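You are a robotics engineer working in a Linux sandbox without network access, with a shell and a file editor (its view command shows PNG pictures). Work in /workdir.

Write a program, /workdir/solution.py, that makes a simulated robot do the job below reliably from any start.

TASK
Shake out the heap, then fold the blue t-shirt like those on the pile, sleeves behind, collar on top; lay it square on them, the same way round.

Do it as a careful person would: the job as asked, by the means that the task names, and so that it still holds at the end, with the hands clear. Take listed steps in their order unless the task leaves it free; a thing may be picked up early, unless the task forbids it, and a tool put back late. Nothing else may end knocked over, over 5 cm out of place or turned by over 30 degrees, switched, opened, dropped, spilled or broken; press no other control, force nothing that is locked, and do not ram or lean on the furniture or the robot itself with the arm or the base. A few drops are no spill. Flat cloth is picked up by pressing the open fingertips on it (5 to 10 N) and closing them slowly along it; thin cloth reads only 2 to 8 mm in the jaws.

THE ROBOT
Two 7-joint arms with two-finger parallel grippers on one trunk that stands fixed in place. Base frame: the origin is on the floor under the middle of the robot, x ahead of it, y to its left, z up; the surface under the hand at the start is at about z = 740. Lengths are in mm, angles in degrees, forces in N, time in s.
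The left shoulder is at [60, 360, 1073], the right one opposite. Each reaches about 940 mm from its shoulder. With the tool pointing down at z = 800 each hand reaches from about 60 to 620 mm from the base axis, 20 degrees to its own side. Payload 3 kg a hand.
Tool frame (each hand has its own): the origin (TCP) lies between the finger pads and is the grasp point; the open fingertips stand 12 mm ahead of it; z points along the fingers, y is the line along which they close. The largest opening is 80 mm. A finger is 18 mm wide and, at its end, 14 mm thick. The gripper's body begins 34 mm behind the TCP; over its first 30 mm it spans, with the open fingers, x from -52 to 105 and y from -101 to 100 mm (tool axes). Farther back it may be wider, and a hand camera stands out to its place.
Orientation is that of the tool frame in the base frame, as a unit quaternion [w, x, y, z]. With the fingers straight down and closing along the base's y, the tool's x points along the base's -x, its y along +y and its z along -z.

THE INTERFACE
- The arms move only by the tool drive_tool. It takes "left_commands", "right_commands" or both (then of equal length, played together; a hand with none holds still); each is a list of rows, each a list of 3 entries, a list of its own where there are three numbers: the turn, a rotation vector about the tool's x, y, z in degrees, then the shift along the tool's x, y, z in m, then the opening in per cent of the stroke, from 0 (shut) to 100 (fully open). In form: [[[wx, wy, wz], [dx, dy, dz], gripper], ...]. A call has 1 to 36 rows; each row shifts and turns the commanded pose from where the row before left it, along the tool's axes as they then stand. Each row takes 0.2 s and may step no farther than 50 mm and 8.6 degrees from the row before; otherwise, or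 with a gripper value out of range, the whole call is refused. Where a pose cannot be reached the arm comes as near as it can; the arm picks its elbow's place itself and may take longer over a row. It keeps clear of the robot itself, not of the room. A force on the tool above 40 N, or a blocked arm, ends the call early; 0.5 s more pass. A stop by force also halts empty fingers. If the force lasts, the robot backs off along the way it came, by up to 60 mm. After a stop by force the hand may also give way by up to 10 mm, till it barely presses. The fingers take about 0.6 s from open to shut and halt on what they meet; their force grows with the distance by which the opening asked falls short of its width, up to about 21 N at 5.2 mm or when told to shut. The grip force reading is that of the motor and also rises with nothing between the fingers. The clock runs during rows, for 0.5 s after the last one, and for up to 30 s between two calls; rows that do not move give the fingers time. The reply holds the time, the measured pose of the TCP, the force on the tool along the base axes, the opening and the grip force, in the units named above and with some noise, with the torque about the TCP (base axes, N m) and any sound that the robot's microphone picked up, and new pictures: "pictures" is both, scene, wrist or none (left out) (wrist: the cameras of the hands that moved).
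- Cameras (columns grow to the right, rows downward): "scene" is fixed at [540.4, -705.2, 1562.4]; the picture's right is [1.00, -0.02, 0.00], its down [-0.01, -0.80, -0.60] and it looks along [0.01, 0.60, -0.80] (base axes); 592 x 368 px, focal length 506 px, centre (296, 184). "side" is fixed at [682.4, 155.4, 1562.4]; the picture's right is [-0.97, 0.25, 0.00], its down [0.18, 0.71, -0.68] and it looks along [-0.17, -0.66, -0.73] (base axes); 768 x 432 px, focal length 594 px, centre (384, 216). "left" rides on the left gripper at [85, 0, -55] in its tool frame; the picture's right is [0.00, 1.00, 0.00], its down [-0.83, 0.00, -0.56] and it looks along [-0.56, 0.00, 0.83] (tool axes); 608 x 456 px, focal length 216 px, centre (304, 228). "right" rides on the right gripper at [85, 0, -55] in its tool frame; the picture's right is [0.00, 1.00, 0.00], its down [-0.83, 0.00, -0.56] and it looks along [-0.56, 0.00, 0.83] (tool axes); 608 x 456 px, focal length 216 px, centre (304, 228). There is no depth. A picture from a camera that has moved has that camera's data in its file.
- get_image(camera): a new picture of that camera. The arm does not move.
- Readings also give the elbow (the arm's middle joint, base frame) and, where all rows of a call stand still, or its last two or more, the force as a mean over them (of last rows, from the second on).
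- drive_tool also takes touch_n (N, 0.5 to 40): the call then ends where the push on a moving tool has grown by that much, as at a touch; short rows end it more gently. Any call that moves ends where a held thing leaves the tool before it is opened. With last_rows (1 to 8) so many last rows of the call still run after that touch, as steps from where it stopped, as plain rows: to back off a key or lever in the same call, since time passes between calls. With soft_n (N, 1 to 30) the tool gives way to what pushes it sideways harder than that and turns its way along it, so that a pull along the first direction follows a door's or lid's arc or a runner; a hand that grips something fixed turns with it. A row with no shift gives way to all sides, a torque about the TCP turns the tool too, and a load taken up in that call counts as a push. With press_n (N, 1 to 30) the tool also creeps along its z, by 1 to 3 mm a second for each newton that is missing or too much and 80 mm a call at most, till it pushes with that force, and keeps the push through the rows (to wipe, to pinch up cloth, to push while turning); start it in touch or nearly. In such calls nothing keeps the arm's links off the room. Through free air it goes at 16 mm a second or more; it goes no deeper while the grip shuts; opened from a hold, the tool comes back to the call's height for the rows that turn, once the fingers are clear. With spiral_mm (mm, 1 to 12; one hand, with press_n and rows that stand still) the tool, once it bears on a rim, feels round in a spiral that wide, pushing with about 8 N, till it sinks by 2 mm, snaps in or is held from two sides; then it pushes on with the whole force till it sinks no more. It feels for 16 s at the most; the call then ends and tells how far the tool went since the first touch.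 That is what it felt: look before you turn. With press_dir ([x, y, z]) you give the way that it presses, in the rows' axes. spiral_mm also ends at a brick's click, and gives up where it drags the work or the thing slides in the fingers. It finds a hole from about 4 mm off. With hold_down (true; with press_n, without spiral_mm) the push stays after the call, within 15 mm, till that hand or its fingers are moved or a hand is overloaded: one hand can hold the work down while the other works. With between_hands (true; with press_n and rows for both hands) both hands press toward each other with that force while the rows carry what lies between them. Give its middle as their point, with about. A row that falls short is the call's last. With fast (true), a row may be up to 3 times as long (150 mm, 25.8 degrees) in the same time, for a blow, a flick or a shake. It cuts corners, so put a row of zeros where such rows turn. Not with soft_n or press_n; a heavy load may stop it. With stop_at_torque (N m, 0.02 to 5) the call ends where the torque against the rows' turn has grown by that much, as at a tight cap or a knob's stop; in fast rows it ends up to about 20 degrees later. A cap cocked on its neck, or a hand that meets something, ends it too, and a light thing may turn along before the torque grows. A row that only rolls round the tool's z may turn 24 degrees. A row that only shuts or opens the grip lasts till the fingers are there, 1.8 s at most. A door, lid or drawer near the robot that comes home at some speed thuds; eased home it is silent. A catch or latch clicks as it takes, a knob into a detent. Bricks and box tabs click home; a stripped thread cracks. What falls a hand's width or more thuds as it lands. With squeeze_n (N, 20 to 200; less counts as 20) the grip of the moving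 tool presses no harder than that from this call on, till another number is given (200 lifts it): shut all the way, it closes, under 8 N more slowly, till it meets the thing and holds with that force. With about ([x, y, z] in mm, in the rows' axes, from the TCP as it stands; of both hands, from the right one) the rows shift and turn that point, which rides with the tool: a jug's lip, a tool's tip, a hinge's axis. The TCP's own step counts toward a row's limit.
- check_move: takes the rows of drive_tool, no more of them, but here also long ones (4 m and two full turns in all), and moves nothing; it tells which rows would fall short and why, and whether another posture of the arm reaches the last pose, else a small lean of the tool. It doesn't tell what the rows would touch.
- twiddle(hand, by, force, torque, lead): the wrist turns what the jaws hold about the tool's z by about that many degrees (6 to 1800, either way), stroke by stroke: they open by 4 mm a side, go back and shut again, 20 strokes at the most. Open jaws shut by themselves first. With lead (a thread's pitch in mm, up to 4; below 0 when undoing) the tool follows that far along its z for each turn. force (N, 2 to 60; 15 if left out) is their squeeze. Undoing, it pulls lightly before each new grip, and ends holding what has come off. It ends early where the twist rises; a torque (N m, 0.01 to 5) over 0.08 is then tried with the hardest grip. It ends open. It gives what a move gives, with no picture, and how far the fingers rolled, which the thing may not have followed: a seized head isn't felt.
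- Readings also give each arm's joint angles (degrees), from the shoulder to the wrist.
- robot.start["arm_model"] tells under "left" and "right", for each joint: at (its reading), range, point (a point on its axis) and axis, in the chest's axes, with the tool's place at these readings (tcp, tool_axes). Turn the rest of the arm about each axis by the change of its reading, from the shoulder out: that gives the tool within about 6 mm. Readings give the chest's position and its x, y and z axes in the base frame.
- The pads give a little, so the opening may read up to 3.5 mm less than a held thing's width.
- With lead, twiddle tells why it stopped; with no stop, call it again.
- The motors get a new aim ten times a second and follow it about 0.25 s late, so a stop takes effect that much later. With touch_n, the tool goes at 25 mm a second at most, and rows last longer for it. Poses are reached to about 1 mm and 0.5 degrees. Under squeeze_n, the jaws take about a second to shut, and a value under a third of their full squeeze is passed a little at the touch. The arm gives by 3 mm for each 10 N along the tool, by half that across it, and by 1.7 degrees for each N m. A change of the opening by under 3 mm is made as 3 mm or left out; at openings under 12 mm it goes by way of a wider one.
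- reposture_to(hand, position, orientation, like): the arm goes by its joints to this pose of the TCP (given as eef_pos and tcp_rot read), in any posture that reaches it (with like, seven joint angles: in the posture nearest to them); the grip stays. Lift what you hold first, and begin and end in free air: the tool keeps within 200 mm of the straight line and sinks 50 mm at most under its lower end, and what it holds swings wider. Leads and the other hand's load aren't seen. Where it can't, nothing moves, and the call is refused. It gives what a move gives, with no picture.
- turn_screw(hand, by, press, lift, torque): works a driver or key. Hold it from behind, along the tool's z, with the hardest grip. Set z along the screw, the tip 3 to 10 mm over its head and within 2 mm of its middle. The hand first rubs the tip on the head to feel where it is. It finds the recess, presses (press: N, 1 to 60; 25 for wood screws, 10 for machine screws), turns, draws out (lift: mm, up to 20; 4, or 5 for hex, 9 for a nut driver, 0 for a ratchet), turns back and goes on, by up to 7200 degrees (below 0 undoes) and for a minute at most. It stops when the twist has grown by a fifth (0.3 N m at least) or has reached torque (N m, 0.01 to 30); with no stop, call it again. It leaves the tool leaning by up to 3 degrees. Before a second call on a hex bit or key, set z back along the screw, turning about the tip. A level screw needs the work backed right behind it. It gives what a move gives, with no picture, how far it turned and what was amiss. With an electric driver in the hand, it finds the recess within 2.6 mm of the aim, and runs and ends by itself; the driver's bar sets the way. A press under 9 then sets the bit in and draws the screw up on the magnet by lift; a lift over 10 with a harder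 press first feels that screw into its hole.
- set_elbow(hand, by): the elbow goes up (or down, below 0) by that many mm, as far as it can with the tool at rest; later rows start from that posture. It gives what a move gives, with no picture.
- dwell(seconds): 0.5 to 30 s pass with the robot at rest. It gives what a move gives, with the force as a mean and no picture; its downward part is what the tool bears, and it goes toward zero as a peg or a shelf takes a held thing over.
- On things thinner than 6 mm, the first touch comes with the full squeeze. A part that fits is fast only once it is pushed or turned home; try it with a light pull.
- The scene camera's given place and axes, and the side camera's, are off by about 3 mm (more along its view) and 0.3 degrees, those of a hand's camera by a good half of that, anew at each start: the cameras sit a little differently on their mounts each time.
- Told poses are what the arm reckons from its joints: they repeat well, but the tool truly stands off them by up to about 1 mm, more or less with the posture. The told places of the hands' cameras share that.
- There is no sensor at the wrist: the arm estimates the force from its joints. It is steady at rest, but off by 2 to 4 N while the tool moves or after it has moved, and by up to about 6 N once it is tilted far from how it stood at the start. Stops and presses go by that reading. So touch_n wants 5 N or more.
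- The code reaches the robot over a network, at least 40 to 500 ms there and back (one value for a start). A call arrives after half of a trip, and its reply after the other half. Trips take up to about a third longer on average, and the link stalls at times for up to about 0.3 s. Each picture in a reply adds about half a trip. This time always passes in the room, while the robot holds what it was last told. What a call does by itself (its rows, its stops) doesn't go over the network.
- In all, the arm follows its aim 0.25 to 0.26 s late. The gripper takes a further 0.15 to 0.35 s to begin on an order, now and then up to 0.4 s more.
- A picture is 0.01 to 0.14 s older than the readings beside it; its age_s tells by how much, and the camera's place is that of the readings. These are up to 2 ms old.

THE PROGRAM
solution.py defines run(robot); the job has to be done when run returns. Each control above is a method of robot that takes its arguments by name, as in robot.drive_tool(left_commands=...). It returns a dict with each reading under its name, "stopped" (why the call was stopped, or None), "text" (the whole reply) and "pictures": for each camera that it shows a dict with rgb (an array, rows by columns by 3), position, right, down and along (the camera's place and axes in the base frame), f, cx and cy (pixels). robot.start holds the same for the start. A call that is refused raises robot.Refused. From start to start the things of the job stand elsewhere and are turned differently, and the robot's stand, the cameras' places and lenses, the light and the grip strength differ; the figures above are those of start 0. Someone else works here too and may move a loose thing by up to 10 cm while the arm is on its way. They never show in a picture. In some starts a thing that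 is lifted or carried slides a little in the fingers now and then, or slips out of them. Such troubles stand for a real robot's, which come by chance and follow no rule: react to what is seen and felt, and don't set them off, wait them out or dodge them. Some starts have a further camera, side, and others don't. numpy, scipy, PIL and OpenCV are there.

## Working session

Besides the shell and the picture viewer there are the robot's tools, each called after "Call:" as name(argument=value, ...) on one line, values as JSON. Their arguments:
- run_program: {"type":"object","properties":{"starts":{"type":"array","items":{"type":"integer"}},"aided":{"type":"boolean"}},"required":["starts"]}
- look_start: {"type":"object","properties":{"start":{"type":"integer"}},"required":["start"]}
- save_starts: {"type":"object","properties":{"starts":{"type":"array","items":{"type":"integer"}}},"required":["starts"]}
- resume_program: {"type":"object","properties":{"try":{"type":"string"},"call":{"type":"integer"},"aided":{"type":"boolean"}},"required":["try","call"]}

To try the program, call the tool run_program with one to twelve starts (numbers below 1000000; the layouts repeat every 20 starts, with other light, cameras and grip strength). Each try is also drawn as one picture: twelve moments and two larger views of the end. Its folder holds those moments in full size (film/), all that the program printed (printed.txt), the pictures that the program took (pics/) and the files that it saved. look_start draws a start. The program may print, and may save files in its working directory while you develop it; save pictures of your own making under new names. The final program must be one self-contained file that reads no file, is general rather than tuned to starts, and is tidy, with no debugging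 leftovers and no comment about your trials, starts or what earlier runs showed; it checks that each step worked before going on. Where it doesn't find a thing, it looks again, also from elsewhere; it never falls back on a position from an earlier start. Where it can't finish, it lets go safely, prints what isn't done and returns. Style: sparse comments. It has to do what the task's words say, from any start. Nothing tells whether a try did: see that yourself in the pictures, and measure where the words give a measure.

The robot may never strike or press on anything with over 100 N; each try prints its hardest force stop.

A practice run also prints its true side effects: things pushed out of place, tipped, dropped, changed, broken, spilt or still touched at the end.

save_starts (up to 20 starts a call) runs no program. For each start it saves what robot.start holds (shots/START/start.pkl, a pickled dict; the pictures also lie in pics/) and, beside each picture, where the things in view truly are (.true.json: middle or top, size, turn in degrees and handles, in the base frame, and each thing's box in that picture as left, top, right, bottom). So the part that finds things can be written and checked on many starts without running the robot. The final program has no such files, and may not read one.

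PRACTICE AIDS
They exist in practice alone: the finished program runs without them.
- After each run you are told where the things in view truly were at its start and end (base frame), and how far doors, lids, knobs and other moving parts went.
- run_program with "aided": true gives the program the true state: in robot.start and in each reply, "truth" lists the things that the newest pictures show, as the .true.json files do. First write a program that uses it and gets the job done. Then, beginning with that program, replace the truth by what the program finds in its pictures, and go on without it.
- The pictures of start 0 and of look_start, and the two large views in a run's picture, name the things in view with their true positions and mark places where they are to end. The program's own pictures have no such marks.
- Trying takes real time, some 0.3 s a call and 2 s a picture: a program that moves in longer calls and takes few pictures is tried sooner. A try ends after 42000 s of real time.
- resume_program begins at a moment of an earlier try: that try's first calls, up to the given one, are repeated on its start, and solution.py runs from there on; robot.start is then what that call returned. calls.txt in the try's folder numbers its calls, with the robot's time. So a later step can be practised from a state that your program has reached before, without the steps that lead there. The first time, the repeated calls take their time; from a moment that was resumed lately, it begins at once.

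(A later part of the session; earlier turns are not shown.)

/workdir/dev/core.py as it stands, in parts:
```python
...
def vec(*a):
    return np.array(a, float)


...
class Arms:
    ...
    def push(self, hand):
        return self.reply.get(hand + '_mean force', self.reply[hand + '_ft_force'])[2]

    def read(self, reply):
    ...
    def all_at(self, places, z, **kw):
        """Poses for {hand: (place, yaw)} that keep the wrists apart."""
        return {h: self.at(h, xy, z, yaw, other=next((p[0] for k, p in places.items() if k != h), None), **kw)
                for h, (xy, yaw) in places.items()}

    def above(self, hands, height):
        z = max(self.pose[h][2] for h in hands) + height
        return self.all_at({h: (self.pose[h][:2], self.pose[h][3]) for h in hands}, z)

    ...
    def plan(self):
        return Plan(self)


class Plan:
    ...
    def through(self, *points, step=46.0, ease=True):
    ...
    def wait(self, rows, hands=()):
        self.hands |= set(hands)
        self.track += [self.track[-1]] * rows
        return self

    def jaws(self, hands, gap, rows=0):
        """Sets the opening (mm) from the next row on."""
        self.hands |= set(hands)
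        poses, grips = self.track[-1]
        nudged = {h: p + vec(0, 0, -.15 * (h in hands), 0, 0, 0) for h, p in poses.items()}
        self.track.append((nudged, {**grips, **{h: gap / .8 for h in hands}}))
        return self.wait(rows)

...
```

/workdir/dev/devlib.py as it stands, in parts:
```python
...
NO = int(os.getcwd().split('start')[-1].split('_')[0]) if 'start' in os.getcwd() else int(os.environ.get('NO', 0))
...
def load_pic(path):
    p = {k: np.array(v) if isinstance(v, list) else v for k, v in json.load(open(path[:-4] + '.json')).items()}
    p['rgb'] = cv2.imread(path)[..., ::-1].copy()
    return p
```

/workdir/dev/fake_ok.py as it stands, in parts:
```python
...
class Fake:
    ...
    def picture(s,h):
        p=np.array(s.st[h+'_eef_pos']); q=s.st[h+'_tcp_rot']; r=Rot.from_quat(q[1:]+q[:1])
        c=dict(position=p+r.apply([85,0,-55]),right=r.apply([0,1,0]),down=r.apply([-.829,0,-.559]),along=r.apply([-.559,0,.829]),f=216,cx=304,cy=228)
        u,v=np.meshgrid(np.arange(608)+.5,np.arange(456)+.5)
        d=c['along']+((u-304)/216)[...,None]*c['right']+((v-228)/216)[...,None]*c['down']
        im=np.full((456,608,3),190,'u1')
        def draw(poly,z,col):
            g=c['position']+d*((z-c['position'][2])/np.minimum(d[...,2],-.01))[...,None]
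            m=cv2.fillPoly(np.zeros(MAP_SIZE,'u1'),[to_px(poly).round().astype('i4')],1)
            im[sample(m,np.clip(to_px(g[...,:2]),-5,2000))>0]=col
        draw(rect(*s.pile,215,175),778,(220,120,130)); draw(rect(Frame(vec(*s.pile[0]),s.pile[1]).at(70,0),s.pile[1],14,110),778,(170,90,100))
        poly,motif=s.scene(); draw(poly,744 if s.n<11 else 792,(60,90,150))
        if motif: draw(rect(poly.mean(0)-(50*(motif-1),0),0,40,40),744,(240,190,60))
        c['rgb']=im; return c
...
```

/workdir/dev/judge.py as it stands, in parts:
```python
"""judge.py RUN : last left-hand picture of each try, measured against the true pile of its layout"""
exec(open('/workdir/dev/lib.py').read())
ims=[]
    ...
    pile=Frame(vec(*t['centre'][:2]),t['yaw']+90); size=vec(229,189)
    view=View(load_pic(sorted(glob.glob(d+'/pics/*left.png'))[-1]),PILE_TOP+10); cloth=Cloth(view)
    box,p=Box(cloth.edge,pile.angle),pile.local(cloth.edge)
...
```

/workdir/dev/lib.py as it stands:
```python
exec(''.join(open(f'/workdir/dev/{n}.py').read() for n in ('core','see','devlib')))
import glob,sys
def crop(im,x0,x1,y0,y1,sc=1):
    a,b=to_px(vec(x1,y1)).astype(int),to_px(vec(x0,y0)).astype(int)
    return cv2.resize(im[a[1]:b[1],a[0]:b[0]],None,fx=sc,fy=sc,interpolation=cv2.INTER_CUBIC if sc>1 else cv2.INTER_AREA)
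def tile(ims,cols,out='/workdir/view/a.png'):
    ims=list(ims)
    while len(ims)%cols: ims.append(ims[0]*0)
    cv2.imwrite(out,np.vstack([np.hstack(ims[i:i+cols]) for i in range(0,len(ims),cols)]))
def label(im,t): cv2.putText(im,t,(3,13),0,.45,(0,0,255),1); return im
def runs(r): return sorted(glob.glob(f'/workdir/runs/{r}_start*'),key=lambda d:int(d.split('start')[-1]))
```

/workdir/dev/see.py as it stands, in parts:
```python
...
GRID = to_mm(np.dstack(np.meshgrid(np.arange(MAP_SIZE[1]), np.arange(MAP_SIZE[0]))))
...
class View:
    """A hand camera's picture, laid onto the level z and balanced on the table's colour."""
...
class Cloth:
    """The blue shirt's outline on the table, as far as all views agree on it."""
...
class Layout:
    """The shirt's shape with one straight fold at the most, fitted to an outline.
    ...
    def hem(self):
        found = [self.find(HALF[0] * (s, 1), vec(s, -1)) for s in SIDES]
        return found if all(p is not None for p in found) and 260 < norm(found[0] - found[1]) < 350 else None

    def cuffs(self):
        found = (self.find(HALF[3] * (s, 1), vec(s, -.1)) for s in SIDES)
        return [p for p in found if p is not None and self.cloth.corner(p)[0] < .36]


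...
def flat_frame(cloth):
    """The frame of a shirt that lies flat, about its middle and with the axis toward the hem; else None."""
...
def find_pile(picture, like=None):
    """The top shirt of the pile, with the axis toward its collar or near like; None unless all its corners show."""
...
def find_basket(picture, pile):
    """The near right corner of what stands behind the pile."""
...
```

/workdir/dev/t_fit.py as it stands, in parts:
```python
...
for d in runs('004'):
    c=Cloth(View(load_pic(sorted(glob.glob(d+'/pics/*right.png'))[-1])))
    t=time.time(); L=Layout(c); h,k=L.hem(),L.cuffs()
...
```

View /workdir/view/a.png

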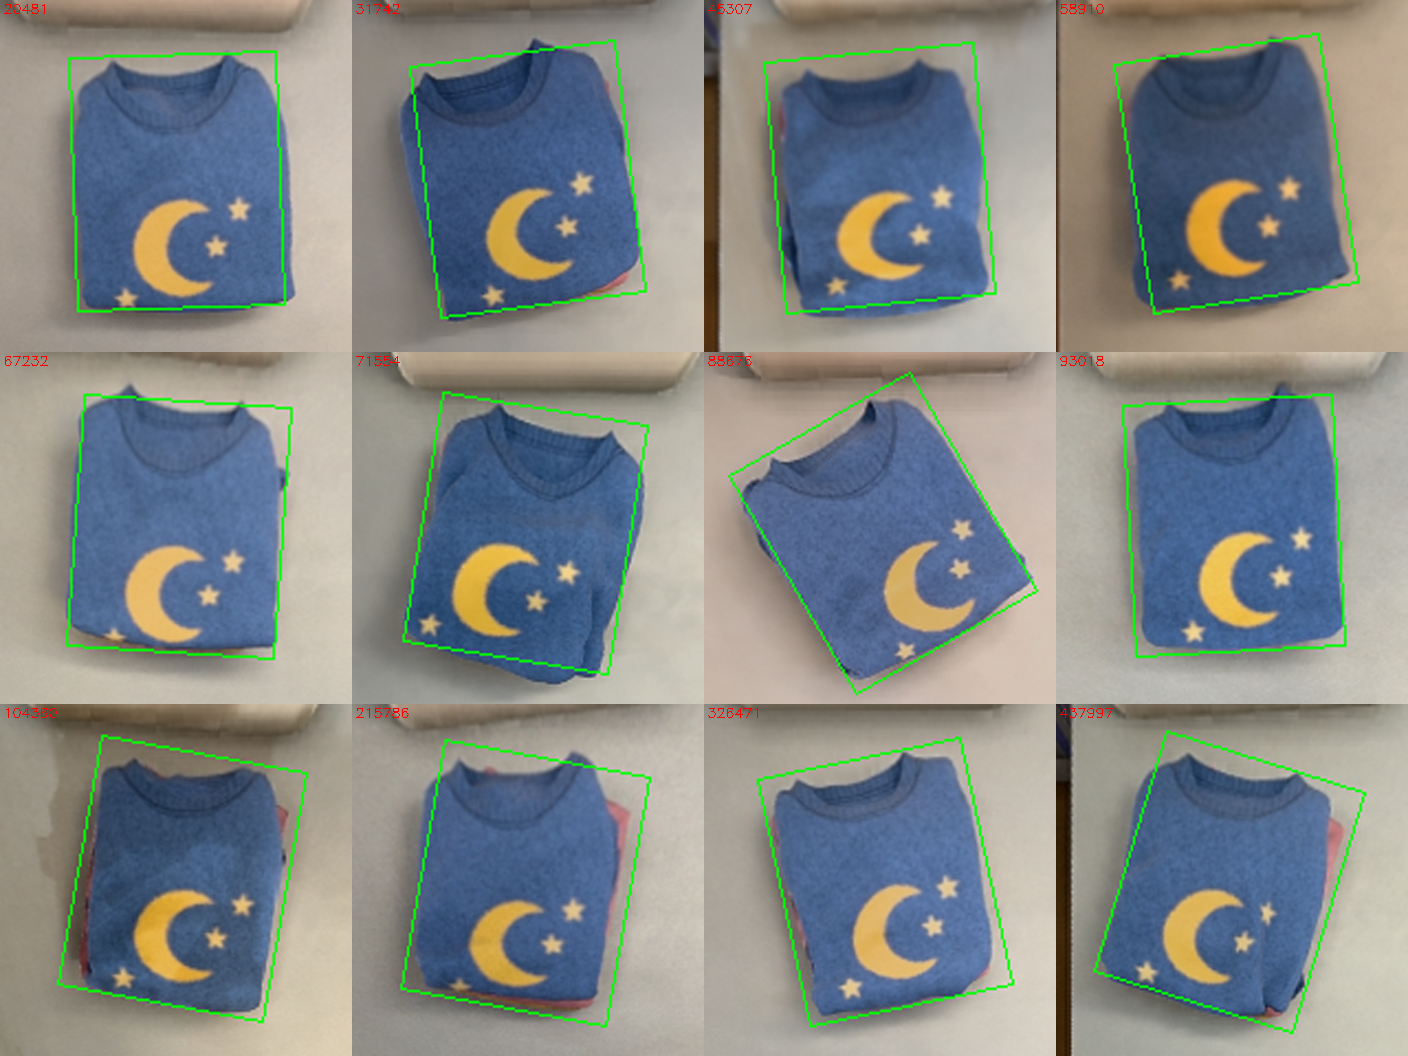

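```bash
cd /workdir; cat > dev/story.py <<'E'
"""story.py DIR : every overview picture of a try"""
exec(open('/workdir/dev/lib.py').read())
ims=[]
for name in sys.argv[1:]:
  d='/workdir/runs/'+name
  for f in sorted(glob.glob(d+'/pics/*right.png')):
    p=load_pic(f); n=int(os.path.basename(f)[:3])
    if p['position'][2]<1220 or not os.path.exists(f.replace('right.png','left.png')): continue
    a,b=View(p),View(load_pic(f.replace('right.png','left.png')),770)
    g=lambda v:np.clip(v.rgb*(200/np.percentile(v.rgb[v.seen],80)),0,255).astype('u1')[...,::-1]
    im=np.where((GRID[...,1]>-20)[...,None]&b.seen[...,None],g(b),g(a))
    ims.append(label(crop(im,200,780,-600,300,.5),name[-3:]+' #%d'%n))
tile(ims,8)
E
python3 dev/story.py 016_start31742; cp view/a.png view/b.png; python3 dev/story.py 016_start20481 016_start58910
```

```text
(no output)
```

View /workdir/view/b.png

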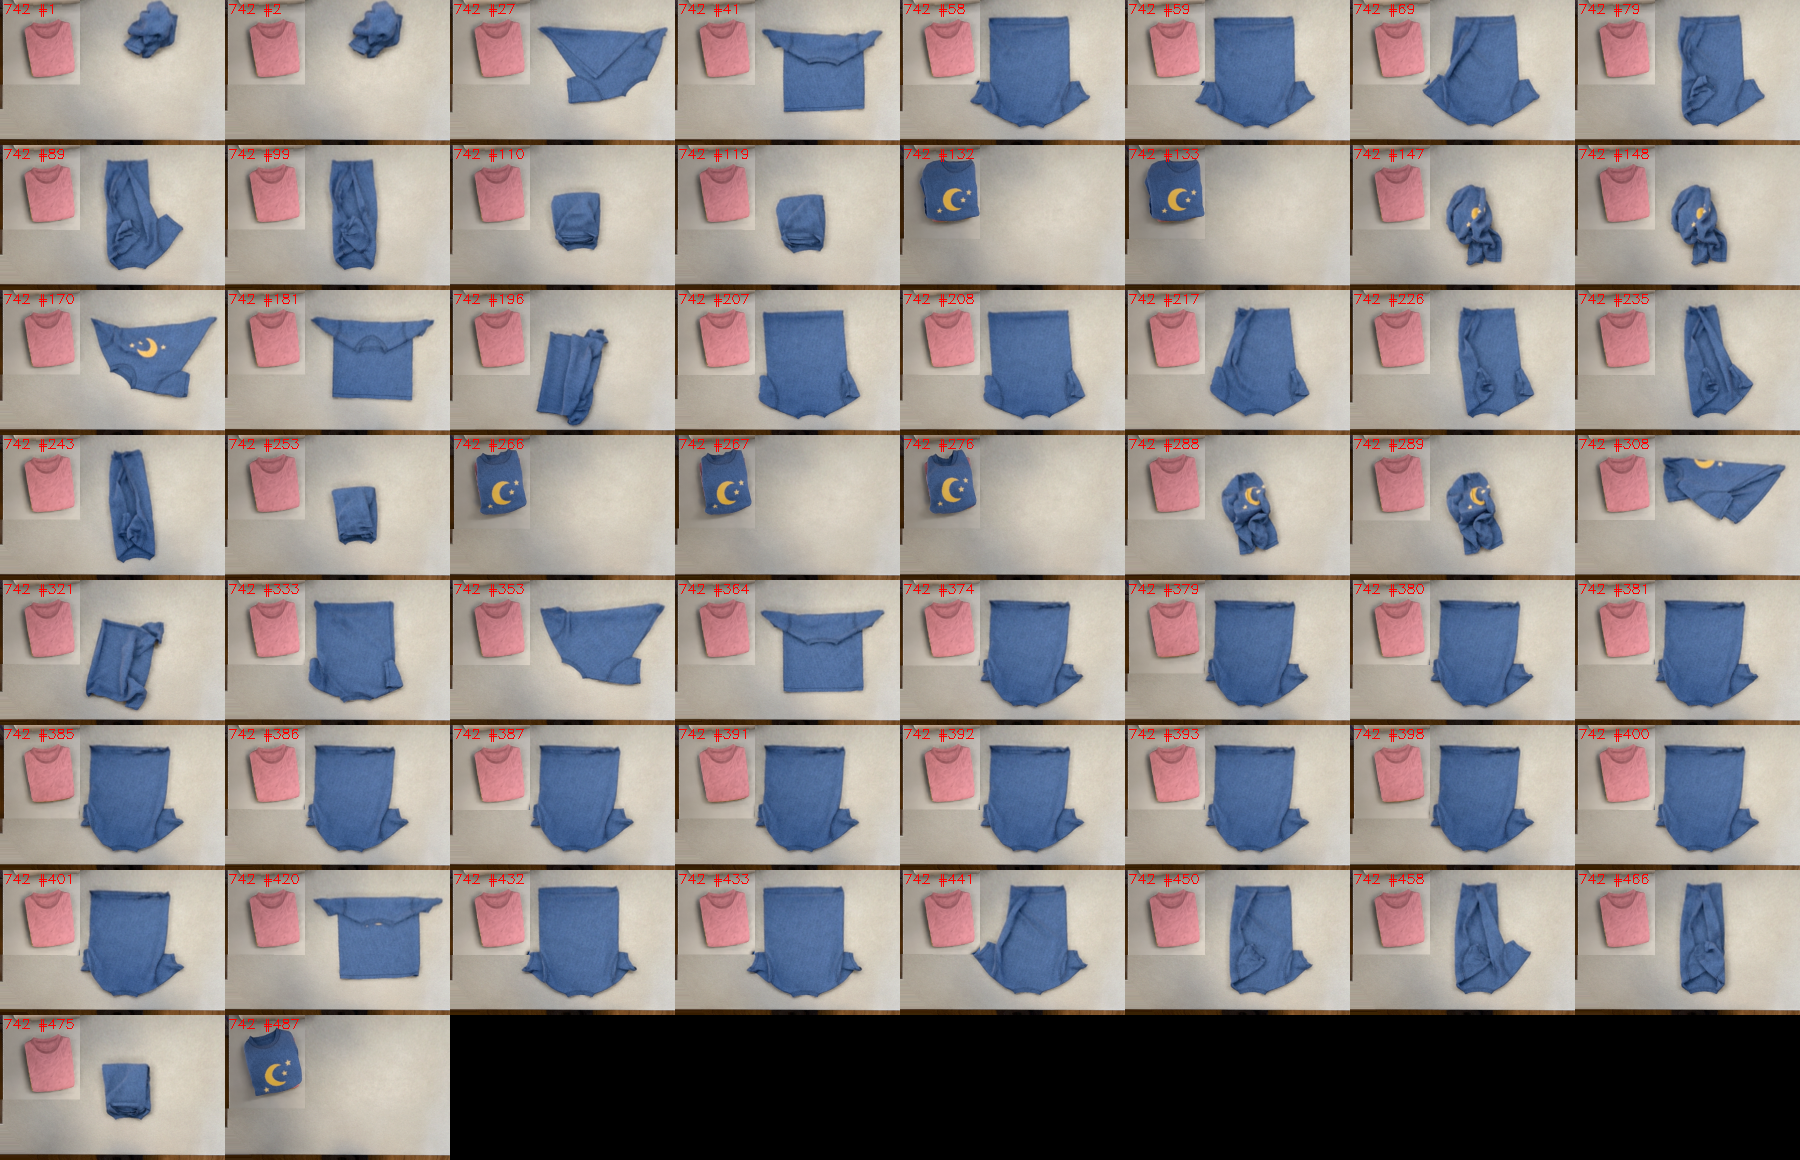

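View /workdir/view/a.png

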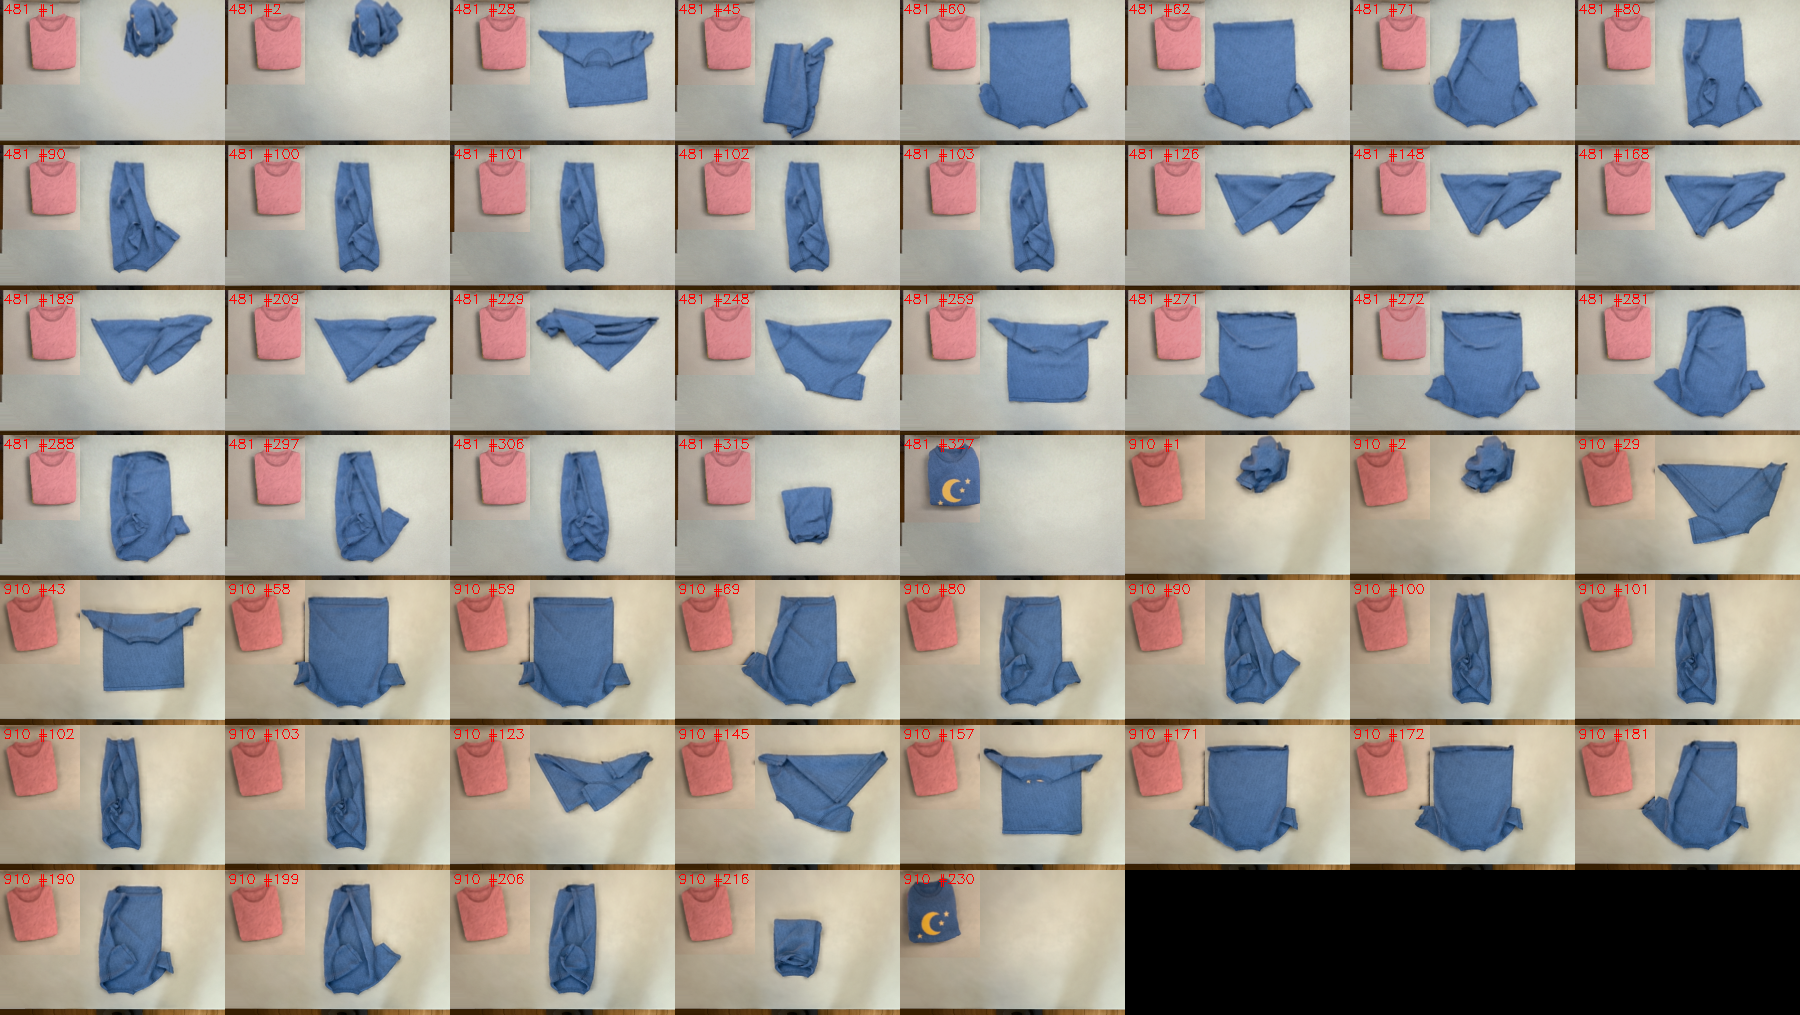

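```bash
cd /workdir; python3 - <<'E'
exec(open('/workdir/dev/lib.py').read())
os.chdir('/tmp')
d='/workdir/runs/016_start31742'
ims=[]
for f in sorted(glob.glob(d+'/pics/*.png')):
    n=int(os.path.basename(f)[:3])
    if 374<=n<=404:
        j=json.load(open(f[:-4]+'.json')); print(os.path.basename(f),np.round(j['position']).tolist(),np.round(j['along'],2).tolist(),j.get('time_s'),end=' | ' if 'left' in f else '\n')
        if n in(375,376,377,378): ims.append(label(cv2.imread(f),os.path.basename(f)))
print(j.keys())
def log(*a): print('LOG',*[np.round(x,1) if isinstance(x,(np.ndarray,float,np.floating)) else x for x in a])
c=Cloth(View(load_pic(d+'/pics/374_right.png'))); fr=flat_frame(c); print(fr and (fr.origin,fr.angle))
L=Layout(c); print(L.error,L.hem(),L.cuffs())
pl=load_pic(d+'/pics/374_left.png'); pile=find_pile(pl); print(pile.origin,pile.angle,find_basket(pl,pile))
tile(ims[:4],2)
print(open(d+'/calls.txt').read().split('\n')[315:352])
E
```

```text
374_left.png [521.0, 160.0, 1136.0] [0.56, 0.0, -0.83] None | 374_right.png [317.0, -300.0, 1237.0] [0.56, -0.0, -0.83] None
375_right.png [379.0, -322.0, 909.0] [0.1, -0.56, -0.83] None
379_left.png [485.0, 102.0, 1134.0] [0.57, -0.0, -0.82] None | 379_right.png [315.0, -300.0, 1235.0] [0.56, 0.0, -0.83] None
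380_left.png [521.0, 160.0, 1136.0] [0.56, 0.0, -0.83] None | 380_right.png [315.0, -299.0, 1235.0] [0.57, -0.0, -0.82] None
381_left.png [521.0, 160.0, 1134.0] [0.56, 0.01, -0.83] None | 381_right.png [315.0, -300.0, 1236.0] [0.56, -0.0, -0.83] None
382_right.png [381.0, -326.0, 910.0] [0.09, -0.56, -0.83] None
385_left.png [486.0, 101.0, 1135.0] [0.56, 0.01, -0.83] None | 385_right.png [313.0, -297.0, 1234.0] [0.57, -0.0, -0.82] None
386_left.png [521.0, 161.0, 1134.0] [0.56, -0.01, -0.83] None | 386_right.png [315.0, -300.0, 1235.0] [0.56, 0.0, -0.83] None
387_left.png [520.0, 161.0, 1136.0] [0.56, -0.0, -0.83] None | 387_right.png [315.0, -299.0, 1237.0] [0.56, -0.01, -0.83] None
388_right.png [385.0, -327.0, 909.0] [0.06, -0.56, -0.83] None
391_left.png [485.0, 102.0, 1135.0] [0.56, -0.0, -0.83] None | 391_right.png [315.0, -298.0, 1234.0] [0.56, -0.01, -0.83] None
392_left.png [521.0, 161.0, 1135.0] [0.56, -0.0, -0.83] None | 392_right.png [316.0, -300.0, 1235.0] [0.57, 0.0, -0.82] None
393_left.png [521.0, 160.0, 1135.0] [0.56, 0.0, -0.83] None | 393_right.png [316.0, -300.0, 1236.0] [0.56, 0.0, -0.83] None
394_right.png [387.0, -329.0, 911.0] [0.02, -0.56, -0.83] None
398_left.png [484.0, 101.0, 1135.0] [0.56, 0.0, -0.83] None | 398_right.png [314.0, -299.0, 1233.0] [0.56, -0.0, -0.83] None
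400_left.png [521.0, 160.0, 1135.0] [0.56, -0.0, -0.83] None | 400_right.png [315.0, -300.0, 1235.0] [0.56, -0.0, -0.83] None
401_left.png [521.0, 161.0, 1135.0] [0.56, -0.0, -0.83] None | 401_right.png [315.0, -300.0, 1236.0] [0.56, -0.0, -0.83] None
402_right.png [388.0, -329.0, 910.0] [0.02, -0.57, -0.82] None
dict_keys(['position', 'right', 'down', 'along', 'f', 'cx', 'cy', 'age_s'])
LOG flat 21.9 [  8.4  15.6 -16.9  -0.    7.7   5.6  -0.9  -3.    5.3  -2.1] 7.5
None
11.41264320874628 [array([ 687.6, -371.2]), array([695.5, -63. ])] [array([ 397. , -425.5])]
[588.96671045 101.14694626] 8.10531045212586 [754. -75.]
['316 940.8 s drive_tool', '317 942.1 s drive_tool', '318 948.5 s drive_tool', '319 952.0 s drive_tool', '320 954.2 s drive_tool', '321 957.7 s drive_tool', '322 959.6 s drive_tool', '323 964.1 s drive_tool', '324 967.7 s drive_tool', '325 972.4 s drive_tool', '326 974.0 s drive_tool', '327 975.7 s drive_tool', '328 979.2 s drive_tool', '329 980.9 s drive_tool', '330 982.3 s drive_tool', '331 987.0 s drive_tool', '332 988.6 s drive_tool', '333 990.2 s drive_tool', '334 993.8 s drive_tool', '335 995.5 s drive_tool', '336 996.9 s drive_tool', '337 1001.7 s drive_tool', '338 1003.3 s drive_tool', '339 1005.0 s drive_tool', '340 1008.8 s drive_tool', '341 1010.4 s drive_tool', '342 1011.9 s drive_tool', '343 1016.5 s drive_tool', '344 1018.1 s drive_tool', '345 1019.5 s drive_tool', '346 1020.0 s drive_tool', '347 1023.9 s drive_tool', '348 1025.5 s drive_tool', '349 1027.2 s drive_tool', '350 1031.9 s drive_tool', '351 1033.5 s drive_tool', '352 1034.8 s drive_tool']
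```

View /workdir/view/a.png

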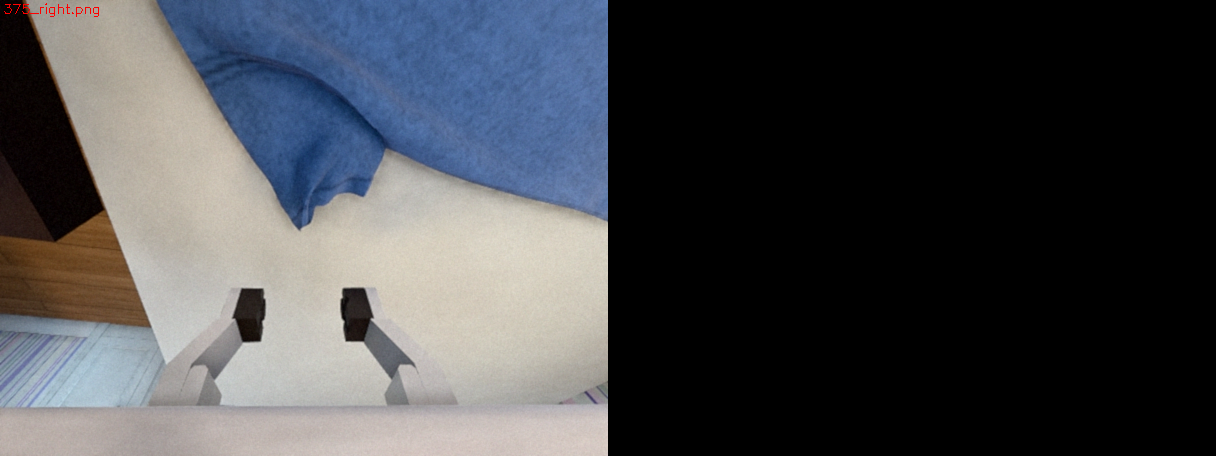

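```bash
cd /workdir; grep -B2 -A1 -h "stopped in row [1-5] " runs/0{09,10,11,12,13,14,15}_*/log.txt | grep -v truth | cut -c1-330 | head -40; echo; sed -n 1,88p runs/016_start93018/calls.txt | awk '{printf "%s:%.1f ", $1, $2-p; p=$2}'; echo; ls runs/016_start93018/pics/*.png | xargs -n1 basename | tr '\n' ' ' | sed 's/.png//g'; python3 - <<'E'
import glob,re
rows=[]
for f in glob.glob('/workdir/runs/01[1-5]_*/log.txt'):
    for l in open(f):
        if "press_n" in l:
            for m in re.finditer(r'([lr]) (\[.*?\]) err (\[.*?\]) gap \S+ j3 (\S+) F (\[.*?\])',l):
                rows.append((eval(m[5])[2],m[1],eval(m[2]),eval(m[3]),m[4],eval(m[5])))
rows.sort(reverse=True); print(); print(len(rows))
for r in rows[:12]: print(r)
E
```

```text
  #53 [155.7 real 1380] n=4 l [408, -175, 755, -57, 0, 0] err [0, 0, 0] gap 36.2 j3 10 F [-1, -1, 8] | r [651, -556, 752, 122, 0, 0] err [0, 0, 0] gap 36.1 j3 -30 F [-3, 0, 7] {'press_n': 8} 
  #54 [156.7 real 1393] n=5 l [409, -176, 755, -57, 0, 0] err [0, -1, 1] gap 7.4 j3 10 F [0, -2, 3] | r [652, -557, 752, 122, 0, 0] err [0, 0, 0] gap 3.8 j3 -30 F [-1, 1, 0]  stopped in row 1 (right hand): the force on the tool passed its limit at 40 N (the readings are from after the stop); the commanded pose is now the measure
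     TEXT ['stopped in row 1 (right hand): the force on the tool passed its limit at 40 N (the readings are from after the stop); the commanded pose is now the measured one']
MISHAP Mishap the move was stopped: stopped in row 1 (right hand): the force on the tool passed its limit at 40 N (the readings are from after the stop); the commanded pose is now the measured one
  #55 [164.1 real 1458] n=10 l [408, -175, 865, -57, 0, 0] err [0, 1, 0] gap 50.4 j3 13 F [0, -2, 1] | r [651, -557, 865, 123, 0, 0] err [0, 0, 0] gap 50.5 j3 -38 F [0, 0, -2]  
--
  #99 [314.6 real 2513] n=4 r [402, -278, 755, 32, 0, 1] err [0, 1, -4] gap 36.2 j3 2 F [2, 2, 2] {'press_n': 8} 
  #100 [315.4 real 2526] n=5 r [402, -278, 755, 32, 0, 1] err [0, 0, 0] gap 16.5 j3 2 F [1, 2, 2]  stopped in row 1 (right hand): the force on the tool passed its limit at 56 N (the readings are from after the stop); the commanded pose is now the measured one
     TEXT ['stopped in row 1 (right hand): the force on the tool passed its limit at 56 N (the readings are from after the stop); the commanded pose is now the measured one']
MISHAP Missed the move was stopped: stopped in row 1 (right hand): the force on the tool passed its limit at 56 N (the readings are from after the stop); the commanded pose is now the measured one
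  #101 [319.6 real 2584] n=10 r [402, -278, 864, 32, 0, 0] err [0, 0, -1] gap 50.0 j3 1 F [0, 2, 0]  
--
  #32 [96.9 real 1030] n=5 l [420, -232, 754, -76, 0, 0] err [1, 0, 0] gap 7.7 j3 11 F [2, 0, 8]  
  #33 [98.5 real 1050] n=12 l [407, -211, 879, -77, 0, 0] err [107, -143, -251] gap 0.0 j3 14 F [0, 0, -1] | r [430, -675, 886, 89, 0, 0] err [130, -137, -244] gap 3.5 j3 -22 F [1, 0, 0]  stopped in row 5 (left hand): the held thing left the tool; the commanded pose is now the measured one
     TEXT ['stopped in row 5 (left hand): the held thing left the tool; the commanded pose is now the measured one', [[46.4, 34.9, 14.0, 99.0, -10.8, 47.6, -12.2], [-17.8, 8.5, -22.1, 140.2, 6.1, 32.1, -133.2]]]
MISHAP Mishap the move was stopped: stopped in row 5 (left hand): the held thing left the tool; the commanded pose is now the measured one
  #34 [103.3 real 1108] n=18 l [606, 160, 1081, 0, 0, 0] err [1, 0, 1] gap 50.6 j3 -4 F [0, -2, -1] | r [430, -675, 915, 89, 0, 0] err [0, 0, -1] gap 3.5 j3 -23 F [2, 1, -1]  

1:2.4 2:2.3 3:5.6 4:2.2 5:1.8 6:3.0 7:4.4 8:2.6 9:5.4 10:3.5 11:3.6 12:2.3 13:1.8 14:6.8 15:3.6 16:2.6 17:4.2 18:3.8 19:3.8 20:5.9 21:2.4 22:1.8 23:2.3 24:4.4 25:2.5 26:2.5 27:5.5 28:2.5 29:1.8 30:1.8 31:6.8 32:3.8 33:2.6 34:3.9 35:2.7 36:4.9 37:4.0 38:2.5 39:4.8 40:2.3 41:1.8 42:1.8 43:2.4 44:2.6 45:4.8 46:3.6 47:4.5 48:2.2 49:1.8 50:6.8 51:3.6 52:5.0 53:3.0 54:4.5 55:2.3 56:1.8 57:3.2 58:2.8 59:5.0 60:3.6 61:3.9 62:2.3 63:1.8 64:1.8 65:6.8 66:3.6 67:4.6 68:3.2 69:4.7 70:2.5 71:1.8 72:1.8 73:3.4 74:2.8 75:3.9 76:4.8 77:4.0 78:5.2 79:2.5 80:1.9 81:1.8 82:3.4 83:3.4 84:3.6 85:2.9 86:4.2 87:4.6 88:4.0 
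000_left 000_right 000_scene 000_side 001_left 001_right 002_left 002_right 003_right 014_left 015_left 027_left 027_right 028_left 028_right 034_left 034_right 035_left 035_right 037_left 037_right 038_left 038_right 049_left 049_right 053_left 053_right 055_left 055_right 056_right 065_left 065_right 067_right 075_left 075_right 076_right 084_left 084_right 085_right 094_left 094_right 095_left 095_right 101_left 101_right 105_left 105_right 106_left 106_right 113_left 113_right 118_left 118_right 
1498
(22, 'r', [358, -407, 754, 90, 0, 0], [0, 0, -4], '11', [-5, 2, 22])
(19, 'r', [397, -475, 754, 93, 0, 0], [1, 0, -5], '-2', [-3, 2, 19])
(17, 'r', [383, -198, 754, -40, 0, 0], [0, 0, -5], '14', [-3, -5, 17])
(16, 'r', [465, -402, 754, 2, 0, 0], [0, 0, 0], '-1', [-5, 0, 16])
(16, 'r', [420, -391, 755, 2, 0, 0], [0, 0, 0], '-2', [-4, -2, 16])
(15, 'r', [406, -409, 754, 92, 0, 0], [1, 0, -4], '1', [-4, 0, 15])
(14, 'r', [396, -477, 755, 94, 0, 0], [0, 0, -4], '0', [-2, 1, 14])
(13, 'r', [443, 3, 754, 2, 0, 0], [1, 1, -5], '3', [-1, 2, 13])
(13, 'r', [442, -407, 754, 63, 0, 0], [0, 0, 0], '13', [-2, 2, 13])
(13, 'r', [375, -454, 755, 93, 0, 0], [0, 0, -5], '-9', [-1, 1, 13])
(12, 'r', [535, -297, 759, 93, -9, 12], [-1, 2, -9], '26', [-6, -2, 12])
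(12, 'l', [369, -177, 754, -85, 0, 0], [0, 0, 0], '10', [-2, 3, 12])
```

```bash
cd /workdir; cat > dev/x_press.py <<'E'


def run(robot):
    arms = Arms(robot); h = 'right'
    def play(plan, **o):
        try: plan.play(again=False, **o); return ''
        except Mishap as e:
            import re
            m = re.search(r'at (\d+) N', str(e)); return 'STOP' + (m[1] if m else ' ' + str(e)[22:70])
    def note(r): return f"{arms.pose[h][2]:.1f}/{arms.push(h):.1f}/{arms.reply[h + '_ft_force'][2]:.0f}{r}"
    def down(mm, rows, **o):
        p = arms.plan().through({h: arms.pose[h] - vec(0, 0, mm, 0, 0, 0)}, step=abs(mm) / rows + 1e-6, ease=False)
        return play(p if o else p.wait(2), **o)
    out = open('out.txt', 'w')
    xy, yaw = [((358, -407), 90), ((397, -408), 80), ((330, -330), 30), ((450, -300), 0), ((600, -620), 90), ((400, -500), 93)][NO % 6]
    for method in 'AABBCCDEE':
        arms.plan().jaws([h], 36).through(arms.all_at({h: (vec(*xy), yaw)}, 854)).play()
        arms.plan().through(arms.all_at({h: (vec(*xy), yaw)}, 759, level=True)).play()
        s = [note('')]
        if method == 'A':
            for _ in range(3): s.append(note(play(arms.plan().wait(4, [h]), press_n=8)))
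        if method == 'B':
            for f in (4, 6, 7): s.append(note(play(arms.plan().wait(4, [h]), press_n=f)))
        if method == 'C':
            s.append(note(down(12, 16, touch_n=5))); s.append(note(play(arms.plan().wait(3, [h]))))
        if method == 'D':
            s.append(note(down(4, 2)))
            for _ in range(7):
                s.append(note(down(1, 1)))
                if arms.push(h) > 12: break
        if method == 'E':
            s.append(note(down(8.5, 4))); s.append(note(play(arms.plan().wait(4, [h]), press_n=8)))
        s.append('jaws ' + note(play(arms.plan().jaws([h], 0, rows=4))))
        print(xy, method, arms.pose[h][4:].round(), ' '.join(s), file=out, flush=True)
        play(arms.plan().through(arms.above([h], 40)))
E
cat dev/core.py dev/see.py dev/devlib.py dev/x_press.py > solution.py
```

```text
(no output)
```

Call:
run_program(starts=[0,1,2,3,4,5], aided=true)

```text
start 0: the program ran to its end; ended at 111 s after 62 calls; force stops 7, the hardest at 89 N; side effects: none; picture: runs/017_start0/film.png
truly, at the start (base frame, mm): blue t-shirt middle [653.0, -291.0, 772.0], its own corners (two of the hem, then the upper outer ends) [[574.0, -295.0, 741.0], [646.0, -286.0, 741.0], [702.0, -389.0, 741.0], [598.0, -214.0, 741.0]], the middle of its top edge [737.0, -313.0, 745.0], 20% lying open; folded pink t-shirt middle [602.0, 95.0, 771.0], turned -100.0 degrees; folded yellow t-shirt middle [604.0, 89.0, 750.0], turned -101.0 degrees; washing basket middle [883.0, 101.0, 770.0], turned -95.0 degrees
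truly, at the end (base frame, mm): blue t-shirt middle [653.0, -291.0, 772.0], its own corners (two of the hem, then the upper outer ends) [[574.0, -295.0, 741.0], [646.0, -286.0, 741.0], [702.0, -389.0, 741.0], [598.0, -214.0, 741.0]], the middle of its top edge [737.0, -313.0, 745.0], 20% lying open; folded pink t-shirt middle [602.0, 95.0, 771.0], turned -100.0 degrees; folded yellow t-shirt middle [604.0, 89.0, 750.0], turned -101.0 degrees; washing basket middle [883.0, 101.0, 770.0], turned -95.0 degrees

start 1: the program ran to its end; ended at 106 s after 63 calls; force stops 8, the hardest at 88 N; side effects: none; picture: runs/017_start1/film.png
truly, at the start (base frame, mm): blue t-shirt middle [653.0, -291.0, 772.0], its own corners (two of the hem, then the upper outer ends) [[574.0, -295.0, 741.0], [646.0, -286.0, 741.0], [702.0, -389.0, 741.0], [598.0, -214.0, 741.0]], the middle of its top edge [737.0, -313.0, 745.0], 20% lying open; folded pink t-shirt middle [616.0, 90.0, 771.0], turned -88.0 degrees; folded yellow t-shirt middle [620.0, 92.0, 750.0], turned -89.0 degrees
truly, at the end (base frame, mm): blue t-shirt middle [653.0, -291.0, 772.0], its own corners (two of the hem, then the upper outer ends) [[574.0, -295.0, 741.0], [646.0, -286.0, 741.0], [702.0, -389.0, 741.0], [598.0, -214.0, 741.0]], the middle of its top edge [737.0, -313.0, 745.0], 20% lying open; folded pink t-shirt middle [616.0, 90.0, 771.0], turned -88.0 degrees; folded yellow t-shirt middle [620.0, 92.0, 750.0], turned -89.0 degrees

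start 2: the program ran to its end; ended at 101 s after 62 calls; force stops 5, the hardest at 79 N; side effects: none; picture: runs/017_start2/film.png
truly, at the start (base frame, mm): blue t-shirt middle [647.0, -309.0, 772.0], its own corners (two of the hem, then the upper outer ends) [[726.0, -305.0, 741.0], [654.0, -314.0, 741.0], [598.0, -211.0, 741.0], [702.0, -386.0, 741.0]], the middle of its top edge [563.0, -287.0, 745.0], 21% lying open; folded pink t-shirt middle [588.0, 101.0, 771.0], turned -83.0 degrees; folded yellow t-shirt middle [592.0, 107.0, 750.0], turned -84.0 degrees
truly, at the end (base frame, mm): blue t-shirt middle [647.0, -309.0, 772.0], its own corners (two of the hem, then the upper outer ends) [[726.0, -305.0, 741.0], [654.0, -314.0, 741.0], [598.0, -211.0, 741.0], [702.0, -386.0, 741.0]], the middle of its top edge [563.0, -287.0, 745.0], 21% lying open; folded pink t-shirt middle [588.0, 101.0, 771.0], turned -83.0 degrees; folded yellow t-shirt middle [592.0, 107.0, 750.0], turned -84.0 degrees

start 3: the program ran to its end; ended at 100 s after 64 calls; force stops 6, the hardest at 65 N; side effects: none; picture: runs/017_start3/film.png
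truly, at the start (base frame, mm): blue t-shirt middle [647.0, -259.0, 772.0], its own corners (two of the hem, then the upper outer ends) [[726.0, -255.0, 741.0], [654.0, -264.0, 741.0], [598.0, -161.0, 741.0], [702.0, -336.0, 741.0]], the middle of its top edge [563.0, -237.0, 745.0], 21% lying open; folded pink t-shirt middle [589.0, 163.0, 771.0], turned -88.0 degrees; folded yellow t-shirt middle [592.0, 164.0, 750.0], turned -89.0 degrees
truly, at the end (base frame, mm): blue t-shirt middle [647.0, -259.0, 772.0], its own corners (two of the hem, then the upper outer ends) [[726.0, -255.0, 741.0], [654.0, -264.0, 741.0], [598.0, -161.0, 741.0], [702.0, -336.0, 741.0]], the middle of its top edge [563.0, -237.0, 745.0], 21% lying open; folded pink t-shirt middle [589.0, 163.0, 771.0], turned -88.0 degrees; folded yellow t-shirt middle [592.0, 164.0, 750.0], turned -89.0 degrees

start 4: the program ran to its end; ended at 123 s after 64 calls; force stops 2, the hardest at 40 N; side effects: none; picture: runs/017_start4/film.png
truly, at the start (base frame, mm): blue t-shirt middle [650.0, -313.0, 775.0], its own corners (two of the hem, then the upper outer ends) [[643.0, -357.0, 741.0], [623.0, -307.0, 742.0], [640.0, -197.0, 741.0], [708.0, -353.0, 741.0]], the middle of its top edge [651.0, -283.0, 796.0], 18% lying open; folded pink t-shirt middle [597.0, 127.0, 771.0], turned -85.0 degrees; folded yellow t-shirt middle [601.0, 131.0, 750.0], turned -86.0 degrees; washing basket middle [879.0, 92.0, 770.0], turned -87.0 degrees
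truly, at the end (base frame, mm): blue t-shirt middle [650.0, -313.0, 775.0], its own corners (two of the hem, then the upper outer ends) [[643.0, -357.0, 741.0], [623.0, -307.0, 742.0], [640.0, -197.0, 741.0], [708.0, -353.0, 741.0]], the middle of its top edge [651.0, -283.0, 796.0], 18% lying open; folded pink t-shirt middle [597.0, 127.0, 771.0], turned -85.0 degrees; folded yellow t-shirt middle [601.0, 131.0, 750.0], turned -86.0 degrees; washing basket middle [879.0, 92.0, 770.0], turned -87.0 degrees

start 5: the program ran to its end; ended at 106 s after 64 calls; force stops 6, the hardest at 86 N; side effects: none; picture: runs/017_start5/film.png
truly, at the start (base frame, mm): blue t-shirt middle [653.0, -291.0, 772.0], its own corners (two of the hem, then the upper outer ends) [[574.0, -295.0, 741.0], [646.0, -286.0, 741.0], [702.0, -389.0, 741.0], [598.0, -214.0, 741.0]], the middle of its top edge [737.0, -313.0, 745.0], 20% lying open; folded pink t-shirt middle [601.0, 90.0, 771.0], turned -81.0 degrees; folded yellow t-shirt middle [604.0, 97.0, 750.0], turned -82.0 degrees
truly, at the end (base frame, mm): blue t-shirt middle [653.0, -291.0, 772.0], its own corners (two of the hem, then the upper outer ends) [[574.0, -295.0, 741.0], [646.0, -286.0, 741.0], [702.0, -389.0, 741.0], [598.0, -214.0, 741.0]], the middle of its top edge [737.0, -313.0, 745.0], 20% lying open; folded pink t-shirt middle [601.0, 90.0, 771.0], turned -81.0 degrees; folded yellow t-shirt middle [604.0, 97.0, 750.0], turned -82.0 degrees
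```

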